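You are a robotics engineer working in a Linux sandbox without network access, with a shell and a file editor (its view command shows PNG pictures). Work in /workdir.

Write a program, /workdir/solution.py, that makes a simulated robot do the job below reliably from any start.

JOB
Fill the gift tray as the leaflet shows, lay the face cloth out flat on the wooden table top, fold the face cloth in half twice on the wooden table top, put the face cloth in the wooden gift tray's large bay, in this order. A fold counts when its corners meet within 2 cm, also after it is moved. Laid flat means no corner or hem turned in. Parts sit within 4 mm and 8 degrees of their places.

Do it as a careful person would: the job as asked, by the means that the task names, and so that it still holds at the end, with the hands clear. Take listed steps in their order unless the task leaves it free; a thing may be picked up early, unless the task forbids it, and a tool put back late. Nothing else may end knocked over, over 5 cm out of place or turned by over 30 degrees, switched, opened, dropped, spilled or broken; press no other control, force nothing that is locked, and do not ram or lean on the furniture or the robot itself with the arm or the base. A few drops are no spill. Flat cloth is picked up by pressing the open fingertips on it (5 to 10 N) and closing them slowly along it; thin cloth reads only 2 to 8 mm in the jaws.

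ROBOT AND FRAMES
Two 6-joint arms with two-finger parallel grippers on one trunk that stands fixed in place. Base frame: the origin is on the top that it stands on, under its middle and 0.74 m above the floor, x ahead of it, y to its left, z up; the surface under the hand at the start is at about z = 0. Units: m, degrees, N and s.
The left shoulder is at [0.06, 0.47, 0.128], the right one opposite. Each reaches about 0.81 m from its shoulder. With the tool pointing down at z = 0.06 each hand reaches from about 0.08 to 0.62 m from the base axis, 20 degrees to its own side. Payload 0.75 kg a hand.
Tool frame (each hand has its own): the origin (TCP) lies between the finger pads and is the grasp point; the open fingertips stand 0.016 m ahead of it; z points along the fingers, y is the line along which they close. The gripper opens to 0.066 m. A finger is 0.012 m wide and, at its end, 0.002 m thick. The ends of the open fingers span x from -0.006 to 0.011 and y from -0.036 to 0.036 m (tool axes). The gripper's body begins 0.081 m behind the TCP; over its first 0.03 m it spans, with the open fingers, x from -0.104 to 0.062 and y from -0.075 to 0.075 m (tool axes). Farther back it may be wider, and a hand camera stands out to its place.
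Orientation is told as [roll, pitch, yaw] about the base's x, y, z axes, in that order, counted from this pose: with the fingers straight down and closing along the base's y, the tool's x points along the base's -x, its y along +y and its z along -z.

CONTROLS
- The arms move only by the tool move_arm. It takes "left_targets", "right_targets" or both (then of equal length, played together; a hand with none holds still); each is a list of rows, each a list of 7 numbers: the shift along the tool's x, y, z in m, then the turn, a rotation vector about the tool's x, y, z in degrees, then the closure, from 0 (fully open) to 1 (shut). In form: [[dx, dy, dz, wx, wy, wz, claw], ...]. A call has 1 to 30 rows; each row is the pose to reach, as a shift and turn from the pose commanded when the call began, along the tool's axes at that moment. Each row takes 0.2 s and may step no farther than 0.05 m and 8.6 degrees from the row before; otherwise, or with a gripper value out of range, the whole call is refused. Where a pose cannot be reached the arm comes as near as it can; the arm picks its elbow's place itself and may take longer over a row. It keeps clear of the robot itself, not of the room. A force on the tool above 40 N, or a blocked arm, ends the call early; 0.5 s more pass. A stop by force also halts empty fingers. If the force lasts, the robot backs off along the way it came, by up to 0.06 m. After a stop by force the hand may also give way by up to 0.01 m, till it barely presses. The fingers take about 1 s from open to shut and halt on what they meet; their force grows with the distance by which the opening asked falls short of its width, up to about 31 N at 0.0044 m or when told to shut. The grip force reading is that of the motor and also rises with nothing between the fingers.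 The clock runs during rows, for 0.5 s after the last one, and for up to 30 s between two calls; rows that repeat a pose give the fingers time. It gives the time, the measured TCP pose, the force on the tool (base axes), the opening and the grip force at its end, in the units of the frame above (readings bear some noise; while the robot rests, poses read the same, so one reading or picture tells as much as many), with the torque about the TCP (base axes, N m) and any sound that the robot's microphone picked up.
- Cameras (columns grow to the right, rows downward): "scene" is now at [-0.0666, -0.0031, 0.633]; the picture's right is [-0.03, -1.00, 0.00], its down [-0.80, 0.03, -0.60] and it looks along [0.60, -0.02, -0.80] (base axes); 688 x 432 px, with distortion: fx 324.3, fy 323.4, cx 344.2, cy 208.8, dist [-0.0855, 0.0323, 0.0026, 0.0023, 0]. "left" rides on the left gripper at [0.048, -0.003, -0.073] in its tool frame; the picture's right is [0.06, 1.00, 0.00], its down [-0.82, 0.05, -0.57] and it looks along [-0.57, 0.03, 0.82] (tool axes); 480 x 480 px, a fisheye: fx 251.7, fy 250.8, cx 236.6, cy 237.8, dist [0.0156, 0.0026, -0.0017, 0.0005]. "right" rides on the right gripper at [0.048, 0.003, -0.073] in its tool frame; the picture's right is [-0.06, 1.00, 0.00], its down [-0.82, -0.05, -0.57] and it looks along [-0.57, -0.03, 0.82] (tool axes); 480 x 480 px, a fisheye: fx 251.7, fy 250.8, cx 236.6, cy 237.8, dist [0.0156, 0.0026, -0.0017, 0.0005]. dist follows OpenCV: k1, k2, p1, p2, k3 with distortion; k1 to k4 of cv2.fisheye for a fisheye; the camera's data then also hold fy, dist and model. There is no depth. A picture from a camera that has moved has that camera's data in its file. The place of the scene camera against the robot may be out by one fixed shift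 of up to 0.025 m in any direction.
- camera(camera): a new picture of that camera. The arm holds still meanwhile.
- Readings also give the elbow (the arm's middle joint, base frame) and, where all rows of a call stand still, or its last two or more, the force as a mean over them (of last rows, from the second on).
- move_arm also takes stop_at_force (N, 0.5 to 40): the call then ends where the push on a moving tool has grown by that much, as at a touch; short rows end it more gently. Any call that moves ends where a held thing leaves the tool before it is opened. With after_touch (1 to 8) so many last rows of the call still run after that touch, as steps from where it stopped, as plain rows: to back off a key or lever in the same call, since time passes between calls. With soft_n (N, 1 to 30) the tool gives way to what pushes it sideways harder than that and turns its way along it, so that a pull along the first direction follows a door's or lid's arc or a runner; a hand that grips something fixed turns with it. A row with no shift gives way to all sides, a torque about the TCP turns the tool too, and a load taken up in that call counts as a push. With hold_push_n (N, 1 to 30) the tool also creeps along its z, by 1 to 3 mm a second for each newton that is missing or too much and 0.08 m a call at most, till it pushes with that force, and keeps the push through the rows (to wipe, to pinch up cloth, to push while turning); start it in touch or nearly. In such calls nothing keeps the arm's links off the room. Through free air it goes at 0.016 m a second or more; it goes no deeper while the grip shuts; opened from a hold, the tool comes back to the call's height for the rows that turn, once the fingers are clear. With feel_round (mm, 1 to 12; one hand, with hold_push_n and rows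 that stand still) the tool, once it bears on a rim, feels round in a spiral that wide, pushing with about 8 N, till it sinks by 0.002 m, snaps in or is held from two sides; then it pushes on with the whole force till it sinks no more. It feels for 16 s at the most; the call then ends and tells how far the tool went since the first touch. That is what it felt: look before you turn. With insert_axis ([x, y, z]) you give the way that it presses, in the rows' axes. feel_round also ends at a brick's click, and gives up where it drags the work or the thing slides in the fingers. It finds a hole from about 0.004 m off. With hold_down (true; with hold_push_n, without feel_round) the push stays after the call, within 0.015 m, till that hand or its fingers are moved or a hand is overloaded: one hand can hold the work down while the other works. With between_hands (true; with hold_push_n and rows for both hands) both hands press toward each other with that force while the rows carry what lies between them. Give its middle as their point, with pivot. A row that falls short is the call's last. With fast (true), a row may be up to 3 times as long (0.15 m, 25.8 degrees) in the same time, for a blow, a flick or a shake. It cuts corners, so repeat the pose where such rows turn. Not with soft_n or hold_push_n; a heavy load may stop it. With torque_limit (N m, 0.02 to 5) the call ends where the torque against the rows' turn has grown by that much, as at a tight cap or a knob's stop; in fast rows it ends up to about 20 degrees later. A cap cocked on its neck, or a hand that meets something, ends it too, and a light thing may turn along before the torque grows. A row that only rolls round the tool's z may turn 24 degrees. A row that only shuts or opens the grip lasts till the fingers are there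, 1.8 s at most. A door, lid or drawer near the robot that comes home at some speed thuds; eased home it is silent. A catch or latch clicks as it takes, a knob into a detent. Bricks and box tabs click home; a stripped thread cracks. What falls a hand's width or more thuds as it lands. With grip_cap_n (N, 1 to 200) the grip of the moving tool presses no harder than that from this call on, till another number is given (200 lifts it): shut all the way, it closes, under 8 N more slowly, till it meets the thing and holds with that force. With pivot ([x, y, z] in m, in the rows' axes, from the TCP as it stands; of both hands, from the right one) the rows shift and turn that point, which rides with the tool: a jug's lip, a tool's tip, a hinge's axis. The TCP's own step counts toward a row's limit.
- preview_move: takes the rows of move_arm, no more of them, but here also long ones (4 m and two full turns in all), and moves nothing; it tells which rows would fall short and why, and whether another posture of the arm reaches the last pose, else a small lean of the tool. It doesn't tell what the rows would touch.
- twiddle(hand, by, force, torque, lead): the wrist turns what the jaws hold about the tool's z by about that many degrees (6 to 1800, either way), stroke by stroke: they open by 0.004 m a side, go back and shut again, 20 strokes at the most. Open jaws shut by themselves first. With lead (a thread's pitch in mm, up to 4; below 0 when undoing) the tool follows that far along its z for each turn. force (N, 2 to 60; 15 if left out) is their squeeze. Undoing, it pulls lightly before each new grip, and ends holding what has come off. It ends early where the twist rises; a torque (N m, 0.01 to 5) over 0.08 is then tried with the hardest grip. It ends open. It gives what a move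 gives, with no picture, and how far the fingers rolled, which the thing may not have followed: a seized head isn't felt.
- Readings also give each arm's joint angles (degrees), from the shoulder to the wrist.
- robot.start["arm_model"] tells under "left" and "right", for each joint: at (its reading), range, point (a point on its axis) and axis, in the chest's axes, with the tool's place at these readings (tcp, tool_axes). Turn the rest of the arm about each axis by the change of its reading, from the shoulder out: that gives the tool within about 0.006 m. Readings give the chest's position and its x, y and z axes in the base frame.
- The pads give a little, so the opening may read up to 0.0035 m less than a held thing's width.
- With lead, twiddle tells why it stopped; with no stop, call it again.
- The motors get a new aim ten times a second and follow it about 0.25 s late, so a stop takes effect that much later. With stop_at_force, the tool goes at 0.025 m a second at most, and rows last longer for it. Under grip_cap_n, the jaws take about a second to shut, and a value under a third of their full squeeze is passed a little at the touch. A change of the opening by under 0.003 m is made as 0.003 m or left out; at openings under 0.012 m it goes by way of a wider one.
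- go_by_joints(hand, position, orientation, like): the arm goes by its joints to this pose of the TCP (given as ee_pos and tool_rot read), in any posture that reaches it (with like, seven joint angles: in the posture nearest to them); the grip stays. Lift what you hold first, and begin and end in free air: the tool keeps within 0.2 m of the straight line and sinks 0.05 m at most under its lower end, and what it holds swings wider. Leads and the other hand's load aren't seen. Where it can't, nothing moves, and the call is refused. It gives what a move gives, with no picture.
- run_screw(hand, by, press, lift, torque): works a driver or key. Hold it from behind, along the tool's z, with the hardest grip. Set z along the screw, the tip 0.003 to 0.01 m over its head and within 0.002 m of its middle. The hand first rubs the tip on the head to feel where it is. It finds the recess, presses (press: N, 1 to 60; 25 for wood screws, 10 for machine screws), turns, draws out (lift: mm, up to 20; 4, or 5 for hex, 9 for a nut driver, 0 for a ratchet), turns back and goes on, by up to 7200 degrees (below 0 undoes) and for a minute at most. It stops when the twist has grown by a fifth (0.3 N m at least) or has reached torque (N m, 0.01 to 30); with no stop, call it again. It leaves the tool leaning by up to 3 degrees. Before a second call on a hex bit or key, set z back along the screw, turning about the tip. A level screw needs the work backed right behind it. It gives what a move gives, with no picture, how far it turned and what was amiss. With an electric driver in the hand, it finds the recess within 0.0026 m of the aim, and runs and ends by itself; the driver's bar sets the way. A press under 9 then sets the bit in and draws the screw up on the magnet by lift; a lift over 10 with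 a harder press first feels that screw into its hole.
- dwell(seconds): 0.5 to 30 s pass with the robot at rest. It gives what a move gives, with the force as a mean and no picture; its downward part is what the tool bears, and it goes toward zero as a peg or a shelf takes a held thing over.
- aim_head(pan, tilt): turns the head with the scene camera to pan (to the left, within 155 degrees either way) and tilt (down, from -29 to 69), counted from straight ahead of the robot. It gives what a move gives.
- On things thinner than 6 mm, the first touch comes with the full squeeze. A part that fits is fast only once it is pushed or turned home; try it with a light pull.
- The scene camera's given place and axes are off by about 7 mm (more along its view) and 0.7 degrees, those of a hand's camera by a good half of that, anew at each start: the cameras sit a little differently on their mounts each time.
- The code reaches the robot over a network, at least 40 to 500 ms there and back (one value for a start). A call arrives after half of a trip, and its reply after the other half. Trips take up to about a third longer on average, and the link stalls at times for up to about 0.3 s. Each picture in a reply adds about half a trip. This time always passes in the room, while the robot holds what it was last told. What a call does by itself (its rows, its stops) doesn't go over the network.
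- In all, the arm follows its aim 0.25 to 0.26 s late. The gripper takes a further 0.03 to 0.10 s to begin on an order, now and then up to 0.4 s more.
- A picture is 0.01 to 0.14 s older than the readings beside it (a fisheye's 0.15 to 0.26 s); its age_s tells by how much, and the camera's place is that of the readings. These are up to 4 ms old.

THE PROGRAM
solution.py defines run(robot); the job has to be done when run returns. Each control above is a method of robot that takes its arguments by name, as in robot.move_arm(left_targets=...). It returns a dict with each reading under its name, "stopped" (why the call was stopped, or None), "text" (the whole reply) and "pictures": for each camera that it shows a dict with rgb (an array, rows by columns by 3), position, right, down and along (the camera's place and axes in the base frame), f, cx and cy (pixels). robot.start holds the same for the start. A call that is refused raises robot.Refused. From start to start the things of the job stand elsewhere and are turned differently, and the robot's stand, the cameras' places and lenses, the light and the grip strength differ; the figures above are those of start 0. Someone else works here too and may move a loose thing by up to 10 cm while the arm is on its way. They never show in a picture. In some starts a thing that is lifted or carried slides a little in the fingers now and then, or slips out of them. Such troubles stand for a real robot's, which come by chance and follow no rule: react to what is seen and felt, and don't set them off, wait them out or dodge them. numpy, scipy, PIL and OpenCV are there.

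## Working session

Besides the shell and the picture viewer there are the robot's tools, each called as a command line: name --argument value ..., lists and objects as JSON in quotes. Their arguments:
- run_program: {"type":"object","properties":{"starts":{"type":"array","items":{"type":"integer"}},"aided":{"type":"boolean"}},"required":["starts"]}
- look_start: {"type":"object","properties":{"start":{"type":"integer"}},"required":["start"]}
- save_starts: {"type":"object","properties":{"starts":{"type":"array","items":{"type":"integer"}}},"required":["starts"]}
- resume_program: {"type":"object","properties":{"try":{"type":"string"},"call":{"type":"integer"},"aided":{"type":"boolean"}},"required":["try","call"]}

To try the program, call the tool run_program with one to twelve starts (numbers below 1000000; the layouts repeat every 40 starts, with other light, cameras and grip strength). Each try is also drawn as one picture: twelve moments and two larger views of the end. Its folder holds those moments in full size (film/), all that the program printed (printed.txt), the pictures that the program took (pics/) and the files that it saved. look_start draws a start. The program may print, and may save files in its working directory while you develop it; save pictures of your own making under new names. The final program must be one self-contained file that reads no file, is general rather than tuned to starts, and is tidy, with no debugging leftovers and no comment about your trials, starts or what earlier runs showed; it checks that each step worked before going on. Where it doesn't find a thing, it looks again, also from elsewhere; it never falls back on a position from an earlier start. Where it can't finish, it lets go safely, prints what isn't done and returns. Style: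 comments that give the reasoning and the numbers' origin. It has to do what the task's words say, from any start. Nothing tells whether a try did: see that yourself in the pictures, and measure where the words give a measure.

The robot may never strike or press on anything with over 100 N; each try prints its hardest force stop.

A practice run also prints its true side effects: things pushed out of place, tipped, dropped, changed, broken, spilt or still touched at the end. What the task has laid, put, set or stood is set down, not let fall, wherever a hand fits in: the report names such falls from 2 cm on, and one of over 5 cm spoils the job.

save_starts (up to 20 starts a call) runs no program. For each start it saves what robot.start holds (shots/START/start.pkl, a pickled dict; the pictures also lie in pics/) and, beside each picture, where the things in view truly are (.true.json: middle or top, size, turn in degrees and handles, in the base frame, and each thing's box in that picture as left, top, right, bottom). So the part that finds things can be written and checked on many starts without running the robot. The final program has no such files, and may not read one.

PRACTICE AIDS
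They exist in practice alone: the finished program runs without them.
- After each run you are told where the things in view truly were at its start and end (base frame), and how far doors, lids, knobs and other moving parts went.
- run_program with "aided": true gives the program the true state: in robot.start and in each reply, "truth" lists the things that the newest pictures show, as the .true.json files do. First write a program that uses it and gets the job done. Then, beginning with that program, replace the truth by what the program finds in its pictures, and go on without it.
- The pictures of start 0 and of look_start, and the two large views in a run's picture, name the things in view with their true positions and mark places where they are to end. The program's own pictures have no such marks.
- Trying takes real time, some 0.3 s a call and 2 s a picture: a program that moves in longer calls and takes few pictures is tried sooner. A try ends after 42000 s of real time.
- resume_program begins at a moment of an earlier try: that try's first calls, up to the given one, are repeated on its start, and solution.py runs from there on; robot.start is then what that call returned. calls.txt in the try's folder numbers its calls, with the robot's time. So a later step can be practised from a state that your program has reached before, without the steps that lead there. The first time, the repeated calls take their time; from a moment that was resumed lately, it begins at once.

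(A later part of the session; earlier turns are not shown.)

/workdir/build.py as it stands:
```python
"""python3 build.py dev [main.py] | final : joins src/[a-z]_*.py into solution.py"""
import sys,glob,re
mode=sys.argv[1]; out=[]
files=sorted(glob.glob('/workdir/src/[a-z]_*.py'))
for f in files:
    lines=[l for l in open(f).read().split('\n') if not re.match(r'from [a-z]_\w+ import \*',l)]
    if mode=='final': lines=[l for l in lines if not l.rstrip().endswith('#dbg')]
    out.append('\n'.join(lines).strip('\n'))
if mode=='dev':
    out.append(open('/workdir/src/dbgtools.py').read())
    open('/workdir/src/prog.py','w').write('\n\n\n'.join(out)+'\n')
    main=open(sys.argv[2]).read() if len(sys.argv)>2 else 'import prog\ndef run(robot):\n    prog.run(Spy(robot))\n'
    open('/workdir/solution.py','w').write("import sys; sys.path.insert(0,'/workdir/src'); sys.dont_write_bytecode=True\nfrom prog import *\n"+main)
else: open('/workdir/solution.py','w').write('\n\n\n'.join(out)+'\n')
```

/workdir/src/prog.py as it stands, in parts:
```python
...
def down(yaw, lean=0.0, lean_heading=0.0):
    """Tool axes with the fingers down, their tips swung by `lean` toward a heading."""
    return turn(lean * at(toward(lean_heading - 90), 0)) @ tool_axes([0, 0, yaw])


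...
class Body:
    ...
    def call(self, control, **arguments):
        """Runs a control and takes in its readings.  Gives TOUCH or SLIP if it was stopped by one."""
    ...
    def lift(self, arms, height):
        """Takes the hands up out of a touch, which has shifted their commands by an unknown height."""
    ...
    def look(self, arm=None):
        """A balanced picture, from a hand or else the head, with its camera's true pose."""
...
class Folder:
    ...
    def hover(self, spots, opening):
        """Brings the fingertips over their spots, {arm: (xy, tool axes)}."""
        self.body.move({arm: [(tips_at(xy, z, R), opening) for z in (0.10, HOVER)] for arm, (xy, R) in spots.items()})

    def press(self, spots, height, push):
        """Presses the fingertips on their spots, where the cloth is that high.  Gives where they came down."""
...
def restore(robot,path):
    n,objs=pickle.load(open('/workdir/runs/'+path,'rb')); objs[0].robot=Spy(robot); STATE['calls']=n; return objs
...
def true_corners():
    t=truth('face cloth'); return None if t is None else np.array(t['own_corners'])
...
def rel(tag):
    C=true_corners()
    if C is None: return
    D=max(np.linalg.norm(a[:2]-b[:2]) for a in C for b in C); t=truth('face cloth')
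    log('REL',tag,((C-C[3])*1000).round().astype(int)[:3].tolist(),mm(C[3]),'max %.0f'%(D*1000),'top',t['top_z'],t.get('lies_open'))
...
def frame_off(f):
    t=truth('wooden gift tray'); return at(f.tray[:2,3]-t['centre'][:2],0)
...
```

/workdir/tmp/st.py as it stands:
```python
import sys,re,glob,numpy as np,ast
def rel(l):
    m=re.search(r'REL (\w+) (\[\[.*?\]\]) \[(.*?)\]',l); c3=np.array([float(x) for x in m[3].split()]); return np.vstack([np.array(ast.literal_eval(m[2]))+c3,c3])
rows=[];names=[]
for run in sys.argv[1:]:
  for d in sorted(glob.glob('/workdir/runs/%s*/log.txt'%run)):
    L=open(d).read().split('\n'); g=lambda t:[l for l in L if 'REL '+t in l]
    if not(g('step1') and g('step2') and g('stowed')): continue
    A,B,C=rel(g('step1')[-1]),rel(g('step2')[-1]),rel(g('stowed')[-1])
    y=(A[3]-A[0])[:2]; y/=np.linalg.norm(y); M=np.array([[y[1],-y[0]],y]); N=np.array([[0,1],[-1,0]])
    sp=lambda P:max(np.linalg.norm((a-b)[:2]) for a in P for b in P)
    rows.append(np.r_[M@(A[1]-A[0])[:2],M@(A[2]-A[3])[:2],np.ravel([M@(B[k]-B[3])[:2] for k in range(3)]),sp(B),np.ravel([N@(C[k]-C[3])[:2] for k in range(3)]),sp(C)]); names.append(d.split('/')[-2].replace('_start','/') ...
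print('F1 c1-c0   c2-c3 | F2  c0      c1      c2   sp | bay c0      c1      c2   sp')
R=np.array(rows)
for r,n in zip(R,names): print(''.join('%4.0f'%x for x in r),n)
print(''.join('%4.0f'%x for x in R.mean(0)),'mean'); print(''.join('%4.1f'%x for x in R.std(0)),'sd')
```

```bash
cd /workdir && python3 tmp/st.py 115; grep -H "REL step[12]" runs/115*/log.txt | sed 's/runs.115_//; s/.log.txt.*REL//; s/ max.*//'
```

```text
F1 c1-c0   c2-c3 | F2  c0      c1      c2   sp | bay c0      c1      c2   sp
 -14  14  -4  12  13   5   0  13  -5  12  19  11  -2   5  11  -1  15  21 115/41
 -14  15  -4  11  14   6   4  17  -4  11  18  18   4   9  18   2  17  21 115/43
 -10  13  -3  10   9   6   1  18  -4  11  18  12   0   6  14   2  15  18 115/44
 -13  14  -3  12   9   6  -3  15  -6  13  17  11   2   4  17   3  17  17 115/45
  -5  13  -5   6   1  -3  -5   8  -7   7  13   6   0   3  11   0  13  14 115/46
 -12  11  -6  10   8   6   0  20  -8  10  20  15   1   7  16   0  14  20 115/47
 -13  13  -5  12   9   4  -1  14  -7  11  17  13  -1   3  15   0  15  21 115/50
  -7  14  -5  11   5   4   0  14  -6  12  14   5   0   7  13   2  16  16 115/52
 -11  13  -4  11   9   4  -0  15  -6  11  17  11   0   6  14   1  15  18 mean
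 3.3 1.0 1.0 1.9 3.9 2.9 2.5 3.4 1.4 1.7 2.4 4.0 1.7 2.0 2.4 1.3 1.3 2.2 sd
start41 step1 [[5, -300, 0], [-9, -286, 9], [-4, 12, 13]] [164.0 88.0 3.0]
start41 step2 [[13, 5, 21], [0, 13, 12], [-5, 12, 6]] [163.0 64.0 3.0]
start43 step1 [[12, -300, 0], [-3, -286, 11], [-4, 11, 12]] [158.0 86.0 3.0]
start43 step2 [[14, 7, 21], [3, 17, 11], [-4, 11, 6]] [157.0 63.0 3.0]
start44 step1 [[8, -300, 0], [-2, -287, 13], [-3, 10, 13]] [165.0 89.0 3.0]
start44 step2 [[9, 6, 21], [1, 18, 13], [-4, 11, 5]] [168.0 66.0 3.0]
start45 step1 [[-2, -299, 0], [-15, -285, 12], [-3, 12, 15]] [175.0 91.0 3.0]
start45 step2 [[9, 6, 21], [-3, 15, 12], [-6, 13, 6]] [179.0 70.0 3.0]
start46 step1 [[8, -299, 0], [3, -286, 16], [-5, 6, 14]] [157.0 93.0 3.0]
start46 step2 [[1, -3, 21], [-5, 8, 12], [-7, 7, 6]] [158.0 68.0 3.0]
start47 step1 [[4, -300, 0], [-8, -289, 8], [-6, 10, 12]] [164.0 91.0 3.0]
start47 step2 [[8, 6, 21], [0, 20, 10], [-8, 10, 6]] [160.0 67.0 3.0]
start50 step1 [[11, -298, 0], [-2, -285, 12], [-5, 12, 14]] [150.0 83.0 3.0]
start50 step2 [[9, 4, 22], [-2, 14, 12], [-7, 11, 6]] [149.0 62.0 3.0]
start52 step1 [[9, -299, 0], [2, -285, 15], [-5, 11, 14]] [166.0 87.0 3.0]
start52 step2 [[5, 4, 21], [0, 14, 12], [-6, 12, 6]] [173.0 65.0 3.0]
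```

```bash
cd /workdir && cp tmp/src_114/h_cloth.py src/h_cloth.py; sed -n 1,30p src/exp.py; cat tmp/main_q.py; grep -n "def checkpoint" -A8 src/dbgtools.py; grep -n "def rel" -A8 src/dbgtools.py; grep "REL" runs/115_start46/log.txt | cut -c1-30; ls runs/115_start46/*.pkl
```

```text
import prog
from prog import *
def stow(robot,cp,trace=False,**g):
    body,f,corners=restore(robot,cp+'/cp_step2.pkl'); prog.__dict__.update(g)
    for a in body.arms: a.unsure=False
    carry=f.carry
    def traced(paths,step=0.025,touching=False):
        for P in ([[T] for T in paths[f.left]] if trace and step<0.02 else [paths[f.left]]):
            carry({f.left:P},step,touching); body.look(); C=true_corners(); T=f.left.pose; t=tips_of(T)-frame_off(f.filler); M=turn(UP*heading(T[:2,1]))
            log('TR tips',mm(t),'c0..3',((C-t)@M*1000).round().astype(int).tolist())
    f.carry=traced
    body.look(); C0=true_corners(); f.stow(corners); body.look(); rel('end'); C=true_corners(); sg=np.sign(f.left.pose[0,1])
    log('TR shift',(((C-C[3])*sg-(C0-C0[3]))[:3,:2]*1000).round().astype(int).tolist(),'middle',mm(np.array(truth('face cloth')['centre'])[:2]+frame_off(f.filler)[:2]-f.bay()[0]))
def sweep(robot,cp,**g):
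    body,f,corners=restore(robot,cp+'/cp_step2.pkl'); prog.__dict__.update(g); f.sweeps=0
    for a in body.arms: a.unsure=False; a.update(robot.start); body.rejoin(a,REST[a.side])
    for _ in range(3):
        o=f.overview(4); rel('end'); c=o.rectangle(.15,.15,.025)
        if not o.is_rolled(c): break
        f.sweep(c)
def land(robot,way=None,sub=2,R_end=None):
    """from hanging at LANDING[0] in any run"""
    body,f,_=restore(robot,'091_start69/cp_step2.pkl'); arm=body.left
    for a in body.arms:
        a.zero_errors=np.zeros(6); a.shift=np.zeros(3); a.sag=np.zeros(6); a.update(robot.start); a.command=a.read; a.aim=a.pose; a.unsure=False
    arm.claw=1.0; ims=[]
    def see():
        v=body.look(); t=truth('wooden gift tray'); T=flat_pose(t['centre'],0,t['yaw'])@flat_pose((-0.144,-0.099),0,90); C=apply(np.linalg.inv(T),true_corners())
        log('TR tips',(apply(np.linalg.inv(T),tips_of(arm.pose))*1000).round().astype(int).tolist(),'c0..3',(C*1000).round().astype(int).tolist(),truth('face cloth').get('foot_top_z'),truth('face cloth').get('lies_open'))
        u=v.project(apply(T,vec(.09,-.17,.06)),v.told); ims.append(np.clip(v.sample(u+np.stack(np.meshgrid(*[np.linspace(-95,95,340)]*2),-1))*1.2,0,255).astype(np.uint8)[:,:,::-1])
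def run(robot):
    import importlib, exp
    L=open('/workdir/tmp/queue.txt').read().strip().split('\n'); open('/workdir/tmp/queue.txt','w').write('\n'.join(L[1:])+'\n')
    log('EXP',L[0])
    try: eval(L[0],vars(exp),{'robot':robot})
    except (Trouble,robot.Refused) as t: log('GAVE UP',t)
36:def checkpoint(name,*objs):
37-    body=objs[0]; r=body.robot; sb=body.setbacks; body.robot=None; body.setbacks=(Trouble,); pickle.dump((STATE['calls'],objs),open('cp_%s.pkl'%name,'wb')); body.robot=r; body.setbacks=sb; log('CHECKPOINT',name)
38-def restore(robot,path):
39-    n,objs=pickle.load(open('/workdir/runs/'+path,'rb')); objs[0].robot=Spy(robot); STATE['calls']=n; return objs
40-def truth(name):
41-    return STATE['truth'].get(name)
42-def records(run):
43-    import glob
44-    f=open(sorted(glob.glob('/workdir/runs/%s/rec.pkl'%(run if run.endswith('/') else run+'*')))[-1],'rb'); out=[]
76:def rel(tag):
77-    C=true_corners()
78-    if C is None: return
79-    D=max(np.linalg.norm(a[:2]-b[:2]) for a in C for b in C); t=truth('face cloth')
80-    log('REL',tag,((C-C[3])*1000).round().astype(int)[:3].tolist(),mm(C[3]),'max %.0f'%(D*1000),'top',t['top_z'],t.get('lies_open'))
81-def variant():
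82-    import os
83-    return int(os.getcwd().split('start')[-1].split('/')[0]) if 'start' in os.getcwd() else 0
84-def final_parts():
 76 117.4 REL step0 [[6, -294,
103 159.2 REL step1 [[8, -299,
122 189.4 REL step2 [[1, -3, 2
141 221.8 REL stowed [[0, 6, 2
144 224.5 REL end [[0, 6, 21],
runs/115_start46/cp_cal.pkl
runs/115_start46/cp_step0.pkl
runs/115_start46/cp_step1.pkl
runs/115_start46/cp_step2.pkl
runs/115_start46/cp_stowed.pkl
runs/115_start46/rec.pkl
```

```bash
cd /workdir && cat > tmp/main_pat.py <<'E'
def run(robot):
    body,f=restore(robot,'115_start46/cp_stowed.pkl'); arm=body.left
    body.look(); rel('x0'); off=frame_off(f.filler)[:2]
    for d,push in (((.010,.010),6),((.010,.010),18),((.025,.07),12),((.025,.035),12),((.025,.012),18),((.004,.006),12)):
        xy=true_corners()[0,:2]+off+d
        f.hover({arm:(xy,down(0))},0.008); f.press({arm:(xy,down(0))},0.03,push); body.look(); rel('pressed'); body.lift([arm],0.05); body.call('dwell',seconds=1); body.look(); rel('after')
E
python3 build.py dev tmp/main_pat.py
```

```text
(no output)
```

resume_program --try "115_start46" --call 141 --aided true

```text
start 46: the program ran to its end; ended at 275 s after 52 calls; force stops 0; side effects: none; picture: runs/116_start46/film.png
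truly, at the start (base frame, m): wooden gift tray middle [0.316, 0.44, 0.018], turned -90.0 degrees; slatted soap dish middle [0.474, 0.566, 0.02], turned -170.0 degrees; blossom bath soap middle [0.486, 0.445, 0.021], turned -90.0 degrees; hand balm tin middle [0.499, 0.38, 0.025], turned 95.0 degrees; face cloth middle [0.404, -0.35, 0.007], its own corners [[0.391, -0.401, 0.008], [0.554, -0.497, 0.024], [0.32, -0.323, 0.008], [0.289, -0.185, 0.003]], 61% lying open; wooden table top top [0.346, 0.12, 0.0], turned -90.0 degrees; wooden gift tray's large bay top [0.316, 0.487, 0.006], turned -90.0 degrees; gift board middle [0.486, 0.45, 0.004], turned -90.0 degrees; bath gift leaflet middle [0.636, 0.55, 0.133], turned -90.0 degrees
truly, at the end (base frame, m): wooden gift tray middle [0.316, 0.44, 0.018], turned -90.0 degrees; slatted soap dish middle [0.474, 0.566, 0.02], turned -170.0 degrees; blossom bath soap middle [0.486, 0.445, 0.021], turned -90.0 degrees; hand balm tin middle [0.499, 0.38, 0.025], turned 95.0 degrees; face cloth middle [0.316, 0.489, 0.019], its own corners [[0.237, 0.435, 0.03], [0.228, 0.435, 0.022], [0.227, 0.432, 0.016], [0.24, 0.432, 0.009]], 28% lying open; wooden table top top [0.346, 0.12, 0.0], turned -90.0 degrees; wooden gift tray's large bay top [0.316, 0.487, 0.006], turned -90.0 degrees; gift board middle [0.486, 0.45, 0.004], turned -90.0 degrees; microwave door middle [0.346, -0.804, 0.311], turned to 0.0 degrees (shut 0.0, open 100.0); bath gift leaflet middle [0.636, 0.55, 0.133], turned -90.0 degrees; top left sink unit drawer middle [0.375, -0.891, 0.047], slid to 0.0 (shut 0.0, open 0.475)
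truly, parts that move: microwave door turns from 0 (shut) to 100 (open) degrees: 0 at the start, 0 to 0 on the way, 0 at the end; top left sink unit drawer slides from 0 (shut) to 475 (open) mm: 0 at the start, 0 to 0 on the way, 0 at the end
```

```bash
cd /workdir && grep -h "REL" runs/116*/log.txt | cut -c1-110
```

```text
142 221.9 REL x0 [[0, 6, 21], [-11, 3, 13], [-13, 0, 8]] [240.0 432.0 9.0] max 14 top 0.052 0.28
147 228.3 REL pressed [[0, 5, 11], [-12, 3, 9], [-13, 0, 4]] [241.0 432.0 8.0] max 14 top 0.052 0.28
150 231.2 REL after [[0, 6, 21], [-11, 3, 13], [-13, 0, 7]] [239.0 432.0 9.0] max 14 top 0.052 0.28
155 236.4 REL pressed [[0, 4, 7], [-11, 3, 6], [-12, 0, 3]] [241.0 433.0 7.0] max 13 top 0.052 0.27
158 239.3 REL after [[-1, 5, 21], [-12, 3, 13], [-13, 0, 7]] [240.0 432.0 9.0] max 13 top 0.052 0.28
165 246.4 REL pressed [[-2, 6, 21], [-12, 4, 13], [-13, 0, 8]] [240.0 433.0 9.0] max 13 top 0.045 0.28
168 249.3 REL after [[-1, 5, 21], [-12, 4, 13], [-13, 0, 7]] [240.0 432.0 9.0] max 13 top 0.051 0.28
174 255.5 REL pressed [[1, 14, 27], [-10, 7, 20], [-12, 2, 15]] [241.0 432.0 9.0] max 18 top 0.05 0.28
177 258.5 REL after [[-2, 5, 20], [-13, 3, 13], [-14, 0, 7]] [241.0 432.0 9.0] max 14 top 0.05 0.28
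182 263.9 REL pressed [[0, 5, 14], [-11, 5, 12], [-13, 1, 6]] [242.0 431.0 8.0] max 14 top 0.05 0.28
185 266.8 REL after [[-2, 5, 21], [-13, 4, 13], [-14, 1, 7]] [241.0 431.0 9.0] max 14 top 0.05 0.28
190 272.1 REL pressed [[-2, 4, 7], [-12, 4, 5], [-13, 1, 2]] [241.0 431.0 7.0] max 13 top 0.049 0.28
193 275.1 REL after [[-3, 3, 21], [-12, 3, 13], [-13, 0, 7]] [240.0 432.0 9.0] max 13 top 0.049 0.28
```

```bash
cd /workdir && diff -rq src tmp/src_114 | grep -v "prog.py\|pycache"; python3 build.py final && python3 tmp/unused.py | grep -v __init__; awk 'length>120' solution.py | wc -l; cp solution.py tmp/final_117.py
```

```text
undefined set()
0
```

run_program --starts '[172,173,174,175,176,177,178,179,180,181,182,183]'

```text
start 172: the program ran to its end; ended at 351 s after 245 calls; force stops 0; side effects: none; picture: runs/117_start172/film.png
truly, at the start (base frame, m): wooden gift tray middle [0.316, 0.44, 0.018], turned -90.0 degrees; slatted soap dish middle [0.486, 0.535, 0.024], turned -90.0 degrees; blossom bath soap middle [0.487, 0.47, 0.021], turned 89.0 degrees; hand balm tin middle [0.466, 0.306, 0.023], turned -118.0 degrees; face cloth middle [0.471, -0.358, 0.007], its own corners [[0.455, -0.408, 0.008], [0.614, -0.511, 0.024], [0.387, -0.327, 0.008], [0.363, -0.189, 0.003]], 62% lying open; wooden table top top [0.346, 0.12, 0.0], turned -90.0 degrees; wooden gift tray's large bay top [0.316, 0.487, 0.006], turned -90.0 degrees; gift board middle [0.486, 0.45, 0.004], turned -90.0 degrees; bath gift leaflet middle [0.647, 0.534, 0.133], turned -89.0 degrees
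truly, at the end (base frame, m): wooden gift tray middle [0.317, 0.44, 0.018], turned -90.0 degrees; slatted soap dish middle [0.352, 0.341, 0.022], turned -90.0 degrees; blossom bath soap middle [0.352, 0.341, 0.045], turned 90.0 degrees; hand balm tin middle [0.26, 0.34, 0.023], turned -115.0 degrees; face cloth middle [0.317, 0.49, 0.019], its own corners [[0.244, 0.432, 0.031], [0.234, 0.432, 0.021], [0.229, 0.429, 0.015], [0.242, 0.43, 0.009]], 28% lying open; wooden table top top [0.346, 0.12, 0.0], turned -90.0 degrees; wooden gift tray's large bay top [0.317, 0.487, 0.006], turned -90.0 degrees; microwave door middle [0.346, -0.804, 0.311], turned to 0.0 degrees (shut 0.0, open 100.0); gift board middle [0.486, 0.45, 0.004], turned -90.0 degrees; bath gift leaflet middle [0.647, 0.534, 0.133], turned -89.0 degrees
truly, parts that move: microwave door turns from 0 (shut) to 100 (open) degrees: 0 at the start, 0 to 0 on the way, 0 at the end; top left sink unit drawer slides from 0 (shut) to 475 (open) mm: 0 at the start, 0 to 0 on the way, 0 at the end
The gift tray is filled, with the folded face cloth in its large bay.

start 173: the program ran to its end; ended at 360 s after 253 calls; force stops 0; side effects: none; picture: runs/117_start173/film.png
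truly, at the start (base frame, m): wooden gift tray middle [0.31, 0.454, 0.018], turned -90.0 degrees; slatted soap dish middle [0.486, 0.535, 0.024], turned -90.0 degrees; blossom bath soap middle [0.486, 0.445, 0.021], turned -90.0 degrees; hand balm tin middle [0.375, 0.233, 0.017], turned 13.0 degrees; face cloth middle [0.367, -0.361, 0.007], its own corners [[0.35, -0.41, 0.008], [0.504, -0.519, 0.024], [0.285, -0.326, 0.008], [0.266, -0.187, 0.003]], 62% lying open; wooden table top top [0.346, 0.12, 0.0], turned -90.0 degrees; wooden gift tray's large bay top [0.31, 0.501, 0.006], turned -90.0 degrees; gift board middle [0.486, 0.45, 0.004], turned -90.0 degrees; bath gift leaflet middle [0.636, 0.55, 0.133], turned -90.0 degrees
truly, at the end (base frame, m): wooden gift tray middle [0.312, 0.454, 0.018], turned -89.0 degrees; slatted soap dish middle [0.349, 0.354, 0.022], turned -90.0 degrees; blossom bath soap middle [0.348, 0.355, 0.045], turned -89.0 degrees; hand balm tin middle [0.258, 0.354, 0.023], turned 27.0 degrees; face cloth middle [0.314, 0.495, 0.019], its own corners [[0.246, 0.431, 0.034], [0.234, 0.432, 0.025], [0.232, 0.43, 0.017], [0.243, 0.429, 0.009]], 26% lying open; wooden table top top [0.346, 0.12, 0.0], turned -90.0 degrees; wooden gift tray's large bay top [0.312, 0.501, 0.006], turned -89.0 degrees; microwave door middle [0.346, -0.804, 0.311], turned to 0.0 degrees (shut 0.0, open 100.0); gift board middle [0.486, 0.45, 0.004], turned -90.0 degrees; microwave turntable middle [0.511, -0.812, 0.219], turned to 0.0 degrees (shut 0.0, open 90.0); bath gift leaflet middle [0.636, 0.55, 0.133], turned -90.0 degrees
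truly, parts that move: microwave door turns from 0 (shut) to 100 (open) degrees: 0 at the start, 0 to 0 on the way, 0 at the end; top left sink unit drawer slides from 0 (shut) to 475 (open) mm: 0 at the start, 0 to 0 on the way, 0 at the end; microwave turntable turns from 0 (shut) to 90 (open) degrees: 0 at the start, 0 to 0 on the way, 0 at the end
The gift tray is filled, with the folded face cloth in its large bay.

start 174: the program ran to its end; ended at 344 s after 243 calls; force stops 0; side effects: none; picture: runs/117_start174/film.png
truly, at the start (base frame, m): wooden gift tray middle [0.316, 0.44, 0.018], turned -90.0 degrees; slatted soap dish middle [0.486, 0.535, 0.024], turned -90.0 degrees; blossom bath soap middle [0.486, 0.445, 0.021], turned -90.0 degrees; hand balm tin middle [0.577, 0.254, 0.017], turned 152.0 degrees; face cloth middle [0.401, -0.354, 0.007], its own corners [[0.41, -0.405, 0.008], [0.598, -0.423, 0.024], [0.312, -0.364, 0.008], [0.227, -0.253, 0.003]], 62% lying open; wooden table top top [0.346, 0.12, 0.0], turned -90.0 degrees; wooden gift tray's large bay top [0.316, 0.487, 0.006], turned -90.0 degrees; gift board middle [0.486, 0.45, 0.004], turned -90.0 degrees
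truly, at the end (base frame, m): wooden gift tray middle [0.316, 0.44, 0.018], turned -90.0 degrees; slatted soap dish middle [0.352, 0.34, 0.022], turned -89.0 degrees; blossom bath soap middle [0.352, 0.341, 0.045], turned -89.0 degrees; hand balm tin middle [0.261, 0.34, 0.023], turned 151.0 degrees; face cloth middle [0.316, 0.494, 0.019], its own corners [[0.246, 0.428, 0.033], [0.233, 0.431, 0.024], [0.232, 0.434, 0.016], [0.244, 0.43, 0.009]], 27% lying open; wooden table top top [0.346, 0.12, 0.0], turned -90.0 degrees; wooden gift tray's large bay top [0.316, 0.487, 0.006], turned -90.0 degrees; microwave door middle [0.346, -0.804, 0.311], turned to 0.0 degrees (shut 0.0, open 100.0); gift board middle [0.486, 0.45, 0.004], turned -90.0 degrees; bath gift leaflet middle [0.644, 0.539, 0.133], turned -91.0 degrees; top left sink unit drawer middle [0.375, -0.891, 0.047], slid to 0.0 (shut 0.0, open 0.475)
truly, parts that move: microwave door turns from 0 (shut) to 100 (open) degrees: 0 at the start, 0 to 0 on the way, 0 at the end; top left sink unit drawer slides from 0 (shut) to 475 (open) mm: 0 at the start, 0 to 0 on the way, 0 at the end
The gift tray is filled, with the folded face cloth in its large bay.

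start 175: the program ran to its end; ended at 415 s after 277 calls; force stops 0; side effects: none; picture: runs/117_start175/film.png
truly, at the start (base frame, m): wooden gift tray middle [0.309, 0.446, 0.018], turned -93.0 degrees; slatted soap dish middle [0.486, 0.535, 0.024], turned -90.0 degrees; blossom bath soap middle [0.486, 0.445, 0.021], turned -90.0 degrees; hand balm tin middle [0.491, 0.267, 0.017], turned -52.0 degrees; face cloth middle [0.49, -0.331, 0.007], its own corners [[0.474, -0.381, 0.008], [0.634, -0.483, 0.024], [0.406, -0.3, 0.008], [0.381, -0.162, 0.003]], 62% lying open; wooden table top top [0.346, 0.12, 0.0], turned -90.0 degrees; wooden gift tray's large bay top [0.311, 0.493, 0.006], turned -93.0 degrees; gift board middle [0.486, 0.45, 0.004], turned -90.0 degrees; bath gift leaflet middle [0.636, 0.55, 0.133], turned -90.0 degrees
truly, at the end (base frame, m): wooden gift tray middle [0.313, 0.446, 0.018], turned -92.0 degrees; slatted soap dish middle [0.344, 0.346, 0.022], turned -92.0 degrees; blossom bath soap middle [0.345, 0.346, 0.045], turned -93.0 degrees; hand balm tin middle [0.253, 0.349, 0.023], turned -53.0 degrees; face cloth middle [0.316, 0.498, 0.019], its own corners [[0.241, 0.438, 0.031], [0.23, 0.444, 0.021], [0.227, 0.437, 0.016], [0.239, 0.439, 0.009]], 27% lying open; wooden table top top [0.346, 0.12, 0.0], turned -90.0 degrees; wooden gift tray's large bay top [0.315, 0.493, 0.006], turned -92.0 degrees; microwave door middle [0.346, -0.804, 0.311], turned to 0.0 degrees (shut 0.0, open 100.0); gift board middle [0.486, 0.45, 0.004], turned -90.0 degrees; bath gift leaflet middle [0.636, 0.55, 0.133], turned -90.0 degrees; top left sink unit drawer middle [0.375, -0.891, 0.047], slid to 0.0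 (shut 0.0, open 0.475)
truly, parts that move: microwave door turns from 0 (shut) to 100 (open) degrees: 0 at the start, 0 to 0 on the way, 0 at the end; top left sink unit drawer slides from 0 (shut) to 475 (open) mm: 0 at the start, 0 to 0 on the way, 0 at the end
The gift tray is filled, with the folded face cloth in its large bay.

start 176: the program ran to its end; ended at 305 s after 235 calls; force stops 0; side effects: none; picture: runs/117_start176/film.png
truly, at the start (base frame, m): wooden gift tray middle [0.316, 0.44, 0.018], turned -90.0 degrees; slatted soap dish middle [0.486, 0.535, 0.024], turned -90.0 degrees; blossom bath soap middle [0.486, 0.445, 0.021], turned -90.0 degrees; hand balm tin middle [0.48, 0.326, 0.025], turned -63.0 degrees; face cloth middle [0.385, -0.354, 0.007], its own corners [[0.389, -0.405, 0.008], [0.574, -0.442, 0.024], [0.296, -0.355, 0.008], [0.222, -0.236, 0.003]], 62% lying open; wooden table top top [0.346, 0.12, 0.0], turned -90.0 degrees; wooden gift tray's large bay top [0.316, 0.487, 0.006], turned -90.0 degrees; gift board middle [0.486, 0.45, 0.004], turned -90.0 degrees; bath gift leaflet middle [0.636, 0.55, 0.133], turned -90.0 degrees
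truly, at the end (base frame, m): wooden gift tray middle [0.315, 0.441, 0.018], turned -90.0 degrees; slatted soap dish middle [0.349, 0.341, 0.022], turned -90.0 degrees; blossom bath soap middle [0.348, 0.341, 0.045], turned -90.0 degrees; hand balm tin middle [0.257, 0.341, 0.023], turned -50.0 degrees; face cloth middle [0.316, 0.484, 0.019], its own corners [[0.24, 0.434, 0.03], [0.232, 0.432, 0.021], [0.232, 0.419, 0.019], [0.246, 0.406, 0.009]], 27% lying open; wooden table top top [0.346, 0.12, 0.0], turned -90.0 degrees; wooden gift tray's large bay top [0.315, 0.488, 0.006], turned -90.0 degrees; microwave door middle [0.346, -0.804, 0.311], turned to 0.0 degrees (shut 0.0, open 100.0); gift board middle [0.486, 0.45, 0.004], turned -90.0 degrees; bath gift leaflet middle [0.636, 0.55, 0.133], turned -90.0 degrees; top left sink unit drawer middle [0.375, -0.891, 0.047], slid to 0.0 (shut 0.0, open 0.475)
truly, parts that move: microwave door turns from 0 (shut) to 100 (open) degrees: 0 at the start, 0 to 0 on the way, 0 at the end; top left sink unit drawer slides from 0 (shut) to 475 (open) mm: 0 at the start, 0 to 0 on the way, 0 at the end
The gift tray is filled, with the folded face cloth in its large bay.

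start 177: the program ran to its end; ended at 308 s after 235 calls; force stops 0; side effects: none; picture: runs/117_start177/film.png
truly, at the start (base frame, m): wooden gift tray middle [0.311, 0.456, 0.018], turned -89.0 degrees; slatted soap dish middle [0.486, 0.535, 0.024], turned -90.0 degrees; blossom bath soap middle [0.486, 0.445, 0.021], turned -90.0 degrees; hand balm tin middle [0.412, 0.204, 0.017], turned 132.0 degrees; face cloth middle [0.391, -0.387, 0.007], its own corners [[0.381, -0.438, 0.008], [0.549, -0.524, 0.024], [0.305, -0.365, 0.008], [0.266, -0.23, 0.003]], 62% lying open; wooden table top top [0.346, 0.12, 0.0], turned -90.0 degrees; wooden gift tray's large bay top [0.31, 0.503, 0.006], turned -89.0 degrees; gift board middle [0.486, 0.45, 0.004], turned -90.0 degrees; bath gift leaflet middle [0.636, 0.55, 0.133], turned -90.0 degrees; microwave door middle [0.346, -0.804, 0.311], turned to 0.0 degrees (shut 0.0, open 100.0); top left sink unit drawer middle [0.375, -0.891, 0.047], slid to 0.0 (shut 0.0, open 0.475)
truly, at the end (base frame, m): wooden gift tray middle [0.311, 0.456, 0.018], turned -89.0 degrees; slatted soap dish middle [0.349, 0.357, 0.022], turned -89.0 degrees; blossom bath soap middle [0.35, 0.358, 0.045], turned -89.0 degrees; hand balm tin middle [0.257, 0.355, 0.023], turned 144.0 degrees; face cloth middle [0.31, 0.512, 0.019], its own corners [[0.238, 0.463, 0.032], [0.225, 0.455, 0.023], [0.224, 0.451, 0.018], [0.237, 0.448, 0.009]], 28% lying open; wooden table top top [0.346, 0.12, 0.0], turned -90.0 degrees; wooden gift tray's large bay top [0.31, 0.503, 0.006], turned -89.0 degrees; microwave door middle [0.346, -0.804, 0.311], turned to 0.0 degrees (shut 0.0, open 100.0); gift board middle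 [0.486, 0.45, 0.004], turned -90.0 degrees; microwave turntable middle [0.511, -0.812, 0.219], turned to 0.0 degrees (shut 0.0, open 90.0); bath gift leaflet middle [0.636, 0.55, 0.133], turned -90.0 degrees; top left sink unit drawer middle [0.375, -0.891, 0.047], slid to 0.0 (shut 0.0, open 0.475)
truly, parts that move: microwave door turns from 0 (shut) to 100 (open) degrees: 0 at the start, 0 to 0 on the way, 0 at the end; top left sink unit drawer slides from 0 (shut) to 475 (open) mm: 0 at the start, 0 to 0 on the way, 0 at the end; microwave turntable turns from 0 (shut) to 90 (open) degrees: 0 at the start, 0 to 0 on the way, 0 at the end
The gift tray is filled, with the folded face cloth in its large bay.

start 178: the program ran to its end; ended at 347 s after 260 calls; force stops 0; side effects: none; picture: runs/117_start178/film.png
truly, at the start (base frame, m): wooden gift tray middle [0.31, 0.441, 0.018], turned -90.0 degrees; slatted soap dish middle [0.476, 0.576, 0.02], turned 167.0 degrees; blossom bath soap middle [0.501, 0.422, 0.021], turned -5.0 degrees; hand balm tin middle [0.468, 0.337, 0.025], turned 16.0 degrees; face cloth middle [0.488, -0.343, 0.007], its own corners [[0.474, -0.393, 0.008], [0.636, -0.491, 0.024], [0.404, -0.315, 0.008], [0.374, -0.177, 0.003]], 62% lying open; wooden table top top [0.346, 0.12, 0.0], turned -90.0 degrees; wooden gift tray's large bay top [0.31, 0.488, 0.006], turned -90.0 degrees; gift board middle [0.486, 0.45, 0.004], turned -90.0 degrees; bath gift leaflet middle [0.639, 0.546, 0.133], turned -91.0 degrees
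truly, at the end (base frame, m): wooden gift tray middle [0.31, 0.441, 0.018], turned -90.0 degrees; slatted soap dish middle [0.345, 0.342, 0.022], turned 90.0 degrees; blossom bath soap middle [0.344, 0.341, 0.045], turned -90.0 degrees; hand balm tin middle [0.254, 0.341, 0.023], turned 18.0 degrees; face cloth middle [0.312, 0.492, 0.02], its own corners [[0.239, 0.43, 0.033], [0.228, 0.437, 0.021], [0.226, 0.432, 0.016], [0.236, 0.431, 0.009]], 27% lying open; wooden table top top [0.346, 0.12, 0.0], turned -90.0 degrees; wooden gift tray's large bay top [0.31, 0.488, 0.006], turned -90.0 degrees; microwave door middle [0.346, -0.804, 0.311], turned to 0.0 degrees (shut 0.0, open 100.0); gift board middle [0.486, 0.45, 0.004], turned -90.0 degrees; bath gift leaflet middle [0.639, 0.546, 0.133], turned -91.0 degrees
truly, parts that move: microwave door turns from 0 (shut) to 100 (open) degrees: 0 at the start, 0 to 0 on the way, 0 at the end; top left sink unit drawer slides from 0 (shut) to 475 (open) mm: 0 at the start, 0 to 0 on the way, 0 at the end
The gift tray is filled, with the folded face cloth in its large bay.

start 179: the program ran to its end; ended at 368 s after 292 calls; force stops 0; side effects: none; picture: runs/117_start179/film.png
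truly, at the start (base frame, m): wooden gift tray middle [0.311, 0.435, 0.018], turned -89.0 degrees; slatted soap dish middle [0.486, 0.535, 0.024], turned -90.0 degrees; blossom bath soap middle [0.486, 0.445, 0.021], turned -90.0 degrees; hand balm tin middle [0.513, 0.295, 0.021], turned 107.0 degrees; face cloth middle [0.455, -0.367, 0.007], its own corners [[0.45, -0.419, 0.008], [0.626, -0.489, 0.024], [0.368, -0.353, 0.008], [0.316, -0.222, 0.003]], 61% lying open; wooden table top top [0.346, 0.12, 0.0], turned -90.0 degrees; wooden gift tray's large bay top [0.31, 0.482, 0.006], turned -89.0 degrees; gift board middle [0.486, 0.45, 0.004], turned -90.0 degrees; bath gift leaflet middle [0.64, 0.555, 0.133], turned -90.0 degrees
truly, at the end (base frame, m): wooden gift tray middle [0.313, 0.433, 0.018], turned -88.0 degrees; slatted soap dish middle [0.352, 0.335, 0.022], turned -88.0 degrees; blossom bath soap middle [0.351, 0.334, 0.045], turned -88.0 degrees; hand balm tin middle [0.26, 0.332, 0.023], turned 104.0 degrees; face cloth middle [0.31, 0.481, 0.019], its own corners [[0.237, 0.42, 0.03], [0.228, 0.419, 0.022], [0.227, 0.42, 0.016], [0.238, 0.416, 0.009]], 28% lying open; wooden table top top [0.346, 0.12, 0.0], turned -90.0 degrees; wooden gift tray's large bay top [0.312, 0.48, 0.006], turned -88.0 degrees; microwave door middle [0.346, -0.804, 0.311], turned to 0.0 degrees (shut 0.0, open 100.0); gift board middle [0.486, 0.45, 0.004], turned -90.0 degrees; microwave turntable middle [0.512, -0.812, 0.219], turned to 0.0 degrees (shut 0.0, open 90.0); bath gift leaflet middle [0.64, 0.555, 0.133], turned -90.0 degrees; top left sink unit drawer middle [0.375, -0.891, 0.047], slid to 0.0 (shut 0.0, open 0.475)
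truly, parts that move: microwave door turns from 0 (shut) to 100 (open) degrees: 0 at the start, 0 to 0 on the way, 0 at the end; top left sink unit drawer slides from 0 (shut) to 475 (open) mm: 0 at the start, 0 to 0 on the way, 0 at the end; microwave turntable turns from 0 (shut) to 90 (open) degrees: 0 at the start, 0 to 0 on the way, 0 at the end
The gift tray is filled, with the folded face cloth in its large bay.

start 180: the program ran to its end; ended at 315 s after 245 calls; force stops 0; side effects: none; picture: runs/117_start180/film.png
truly, at the start (base frame, m): wooden gift tray middle [0.312, 0.409, 0.018], turned -90.0 degrees; slatted soap dish middle [0.486, 0.535, 0.024], turned -90.0 degrees; blossom bath soap middle [0.486, 0.445, 0.021], turned -90.0 degrees; hand balm tin middle [0.447, 0.666, 0.017], turned 26.0 degrees; face cloth middle [0.452, -0.368, 0.007], its own corners [[0.453, -0.42, 0.008], [0.637, -0.467, 0.024], [0.363, -0.366, 0.008], [0.295, -0.243, 0.003]], 62% lying open; wooden table top top [0.346, 0.12, 0.0], turned -90.0 degrees; wooden gift tray's large bay top [0.312, 0.456, 0.006], turned -90.0 degrees; gift board middle [0.486, 0.45, 0.004], turned -90.0 degrees; microwave door middle [0.346, -0.804, 0.311], turned to 0.0 degrees (shut 0.0, open 100.0); bath gift leaflet middle [0.636, 0.55, 0.133], turned -90.0 degrees; top left sink unit drawer middle [0.375, -0.891, 0.047], slid to 0.0 (shut 0.0, open 0.475)
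truly, at the end (base frame, m): wooden gift tray middle [0.312, 0.409, 0.018], turned -90.0 degrees; slatted soap dish middle [0.347, 0.308, 0.022], turned -91.0 degrees; blossom bath soap middle [0.345, 0.309, 0.045], turned -91.0 degrees; hand balm tin middle [0.255, 0.31, 0.023], turned 13.0 degrees; face cloth middle [0.313, 0.452, 0.019], its own corners [[0.24, 0.391, 0.032], [0.231, 0.392, 0.023], [0.226, 0.39, 0.016], [0.24, 0.39, 0.009]], 27% lying open; wooden table top top [0.346, 0.12, 0.0], turned -90.0 degrees; wooden gift tray's large bay top [0.312, 0.456, 0.006], turned -90.0 degrees; microwave door middle [0.346, -0.804, 0.311], turned to 0.0 degrees (shut 0.0, open 100.0); gift board middle [0.486, 0.45, 0.004], turned -90.0 degrees; microwave turntable middle [0.511, -0.812, 0.219], turned to 0.0 degrees (shut 0.0, open 90.0); bath gift leaflet middle [0.636, 0.55, 0.133], turned -90.0 degrees; top left sink unit drawer middle [0.375, -0.891, 0.047], slid to 0.0 (shut 0.0, open 0.475)
truly, parts that move: microwave door turns from 0 (shut) to 100 (open) degrees: 0 at the start, 0 to 0 on the way, 0 at the end; top left sink unit drawer slides from 0 (shut) to 475 (open) mm: 0 at the start, 0 to 0 on the way, 0 at the end; microwave turntable turns from 0 (shut) to 90 (open) degrees: 0 at the start, 0 to 0 on the way, 0 at the end
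The gift tray is filled, with the folded face cloth in its large bay.

start 181: the program ran to its end; ended at 353 s after 277 calls; force stops 0; side effects: none; picture: runs/117_start181/film.png
truly, at the start (base frame, m): wooden gift tray middle [0.312, 0.37, 0.018], turned -91.0 degrees; slatted soap dish middle [0.486, 0.485, 0.024], turned -90.0 degrees; blossom bath soap middle [0.486, 0.395, 0.021], turned -90.0 degrees; hand balm tin middle [0.473, 0.274, 0.025], turned -45.0 degrees; face cloth middle [0.463, -0.382, 0.007], its own corners [[0.467, -0.433, 0.008], [0.652, -0.47, 0.024], [0.374, -0.383, 0.008], [0.3, -0.264, 0.003]], 62% lying open; wooden table top top [0.346, 0.07, 0.0], turned -90.0 degrees; wooden gift tray's large bay top [0.313, 0.417, 0.006], turned -91.0 degrees; gift board middle [0.486, 0.4, 0.004], turned -90.0 degrees; bath gift leaflet middle [0.636, 0.5, 0.133], turned -90.0 degrees
truly, at the end (base frame, m): wooden gift tray middle [0.312, 0.371, 0.018], turned -91.0 degrees; slatted soap dish middle [0.347, 0.27, 0.022], turned -91.0 degrees; blossom bath soap middle [0.345, 0.271, 0.045], turned -91.0 degrees; hand balm tin middle [0.253, 0.273, 0.023], turned -36.0 degrees; face cloth middle [0.318, 0.422, 0.019], its own corners [[0.254, 0.347, 0.03], [0.24, 0.351, 0.023], [0.24, 0.358, 0.015], [0.256, 0.354, 0.009]], 26% lying open; wooden table top top [0.346, 0.07, 0.0], turned -90.0 degrees; wooden gift tray's large bay top [0.313, 0.418, 0.006], turned -91.0 degrees; microwave door middle [0.346, -0.854, 0.311], turned to 0.0 degrees (shut 0.0, open 100.0); gift board middle [0.486, 0.4, 0.004], turned -90.0 degrees; bath gift leaflet middle [0.636, 0.5, 0.133], turned -90.0 degrees
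truly, parts that move: microwave door turns from 0 (shut) to 100 (open) degrees: 0 at the start, 0 to 0 on the way, 0 at the end; microwave turntable turns from 0 (shut) to 90 (open) degrees: 0 at the start, 0 to 0 on the way, 0 at the end
The gift tray is filled, with the folded face cloth in its large bay.

start 182: the program ran to its end; ended at 396 s after 268 calls; force stops 0; side effects: none; picture: runs/117_start182/film.png
truly, at the start (base frame, m): wooden gift tray middle [0.316, 0.44, 0.018], turned -90.0 degrees; slatted soap dish middle [0.478, 0.541, 0.024], turned 87.0 degrees; blossom bath soap middle [0.486, 0.445, 0.021], turned -90.0 degrees; hand balm tin middle [0.469, 0.3, 0.022], turned -19.0 degrees; face cloth middle [0.453, -0.351, 0.007], its own corners [[0.456, -0.403, 0.008], [0.641, -0.443, 0.024], [0.364, -0.351, 0.008], [0.292, -0.231, 0.003]], 62% lying open; wooden table top top [0.346, 0.12, 0.0], turned -90.0 degrees; wooden gift tray's large bay top [0.316, 0.487, 0.006], turned -90.0 degrees; gift board middle [0.486, 0.45, 0.004], turned -90.0 degrees; microwave door middle [0.346, -0.804, 0.311], turned to 0.0 degrees (shut 0.0, open 100.0); bath gift leaflet middle [0.636, 0.55, 0.133], turned -90.0 degrees
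truly, at the end (base frame, m): wooden gift tray middle [0.316, 0.44, 0.018], turned -90.0 degrees; slatted soap dish middle [0.351, 0.34, 0.022], turned 90.0 degrees; blossom bath soap middle [0.351, 0.34, 0.045], turned -90.0 degrees; hand balm tin middle [0.259, 0.34, 0.023], turned -14.0 degrees; face cloth middle [0.316, 0.493, 0.019], its own corners [[0.24, 0.433, 0.033], [0.23, 0.437, 0.024], [0.229, 0.44, 0.016], [0.239, 0.435, 0.009]], 27% lying open; wooden table top top [0.346, 0.12, 0.0], turned -90.0 degrees; wooden gift tray's large bay top [0.316, 0.487, 0.006], turned -90.0 degrees; microwave door middle [0.346, -0.804, 0.311], turned to 0.0 degrees (shut 0.0, open 100.0); gift board middle [0.486, 0.45, 0.004], turned -90.0 degrees; microwave turntable middle [0.512, -0.812, 0.219], turned to 0.0 degrees (shut 0.0, open 90.0); bath gift leaflet middle [0.636, 0.55, 0.133], turned -90.0 degrees; top left sink unit drawer middle [0.375, -0.891, 0.047], slid to 0.0 (shut 0.0, open 0.475)
truly, parts that move: microwave door turns from 0 (shut) to 100 (open) degrees: 0 at the start, 0 to 0 on the way, 0 at the end; top left sink unit drawer slides from 0 (shut) to 475 (open) mm: 0 at the start, 0 to 0 on the way, 0 at the end; microwave turntable turns from 0 (shut) to 90 (open) degrees: 0 at the start, 0 to 0 on the way, 0 at the end
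Trying again, since the face cloth was not held
The gift tray is filled, with the folded face cloth in its large bay.

start 183: the program ran to its end; ended at 432 s after 271 calls; force stops 0; side effects: none; picture: runs/117_start183/film.png
truly, at the start (base frame, m): wooden gift tray middle [0.316, 0.44, 0.018], turned -90.0 degrees; slatted soap dish middle [0.486, 0.535, 0.024], turned -90.0 degrees; blossom bath soap middle [0.486, 0.445, 0.021], turned -90.0 degrees; hand balm tin middle [0.37, 0.23, 0.017], turned 72.0 degrees; face cloth middle [0.362, -0.399, 0.007], its own corners [[0.351, -0.45, 0.008], [0.517, -0.54, 0.024], [0.277, -0.374, 0.008], [0.242, -0.238, 0.003]], 61% lying open; wooden table top top [0.346, 0.12, 0.0], turned -90.0 degrees; wooden gift tray's large bay top [0.316, 0.487, 0.006], turned -90.0 degrees; gift board middle [0.486, 0.45, 0.004], turned -90.0 degrees
truly, at the end (base frame, m): wooden gift tray middle [0.317, 0.44, 0.018], turned -90.0 degrees; slatted soap dish middle [0.354, 0.34, 0.022], turned -90.0 degrees; blossom bath soap middle [0.353, 0.341, 0.045], turned -90.0 degrees; hand balm tin middle [0.262, 0.339, 0.023], turned 87.0 degrees; face cloth middle [0.316, 0.494, 0.019], its own corners [[0.241, 0.44, 0.031], [0.231, 0.436, 0.024], [0.229, 0.437, 0.016], [0.243, 0.433, 0.009]], 27% lying open; wooden table top top [0.346, 0.12, 0.0], turned -90.0 degrees; wooden gift tray's large bay top [0.317, 0.487, 0.006], turned -90.0 degrees; microwave door middle [0.346, -0.804, 0.311], turned to 0.0 degrees (shut 0.0, open 100.0); gift board middle [0.486, 0.45, 0.004], turned -90.0 degrees; microwave turntable middle [0.512, -0.812, 0.219], turned to 0.0 degrees (shut 0.0, open 90.0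); bath gift leaflet middle [0.636, 0.55, 0.133], turned -90.0 degrees; top left sink unit drawer middle [0.375, -0.891, 0.047], slid to 0.0 (shut 0.0, open 0.475)
truly, parts that move: microwave door turns from 0 (shut) to 100 (open) degrees: 0 at the start, 0 to 0 on the way, 0 at the end; microwave turntable turns from 0 (shut) to 90 (open) degrees: 0 at the start, 0 to 0 on the way, 0 at the end; top left sink unit drawer slides from 0 (shut) to 475 (open) mm: 0 at the start, 0 to 0 on the way, 0 at the end
The gift tray is filled, with the folded face cloth in its large bay.
```

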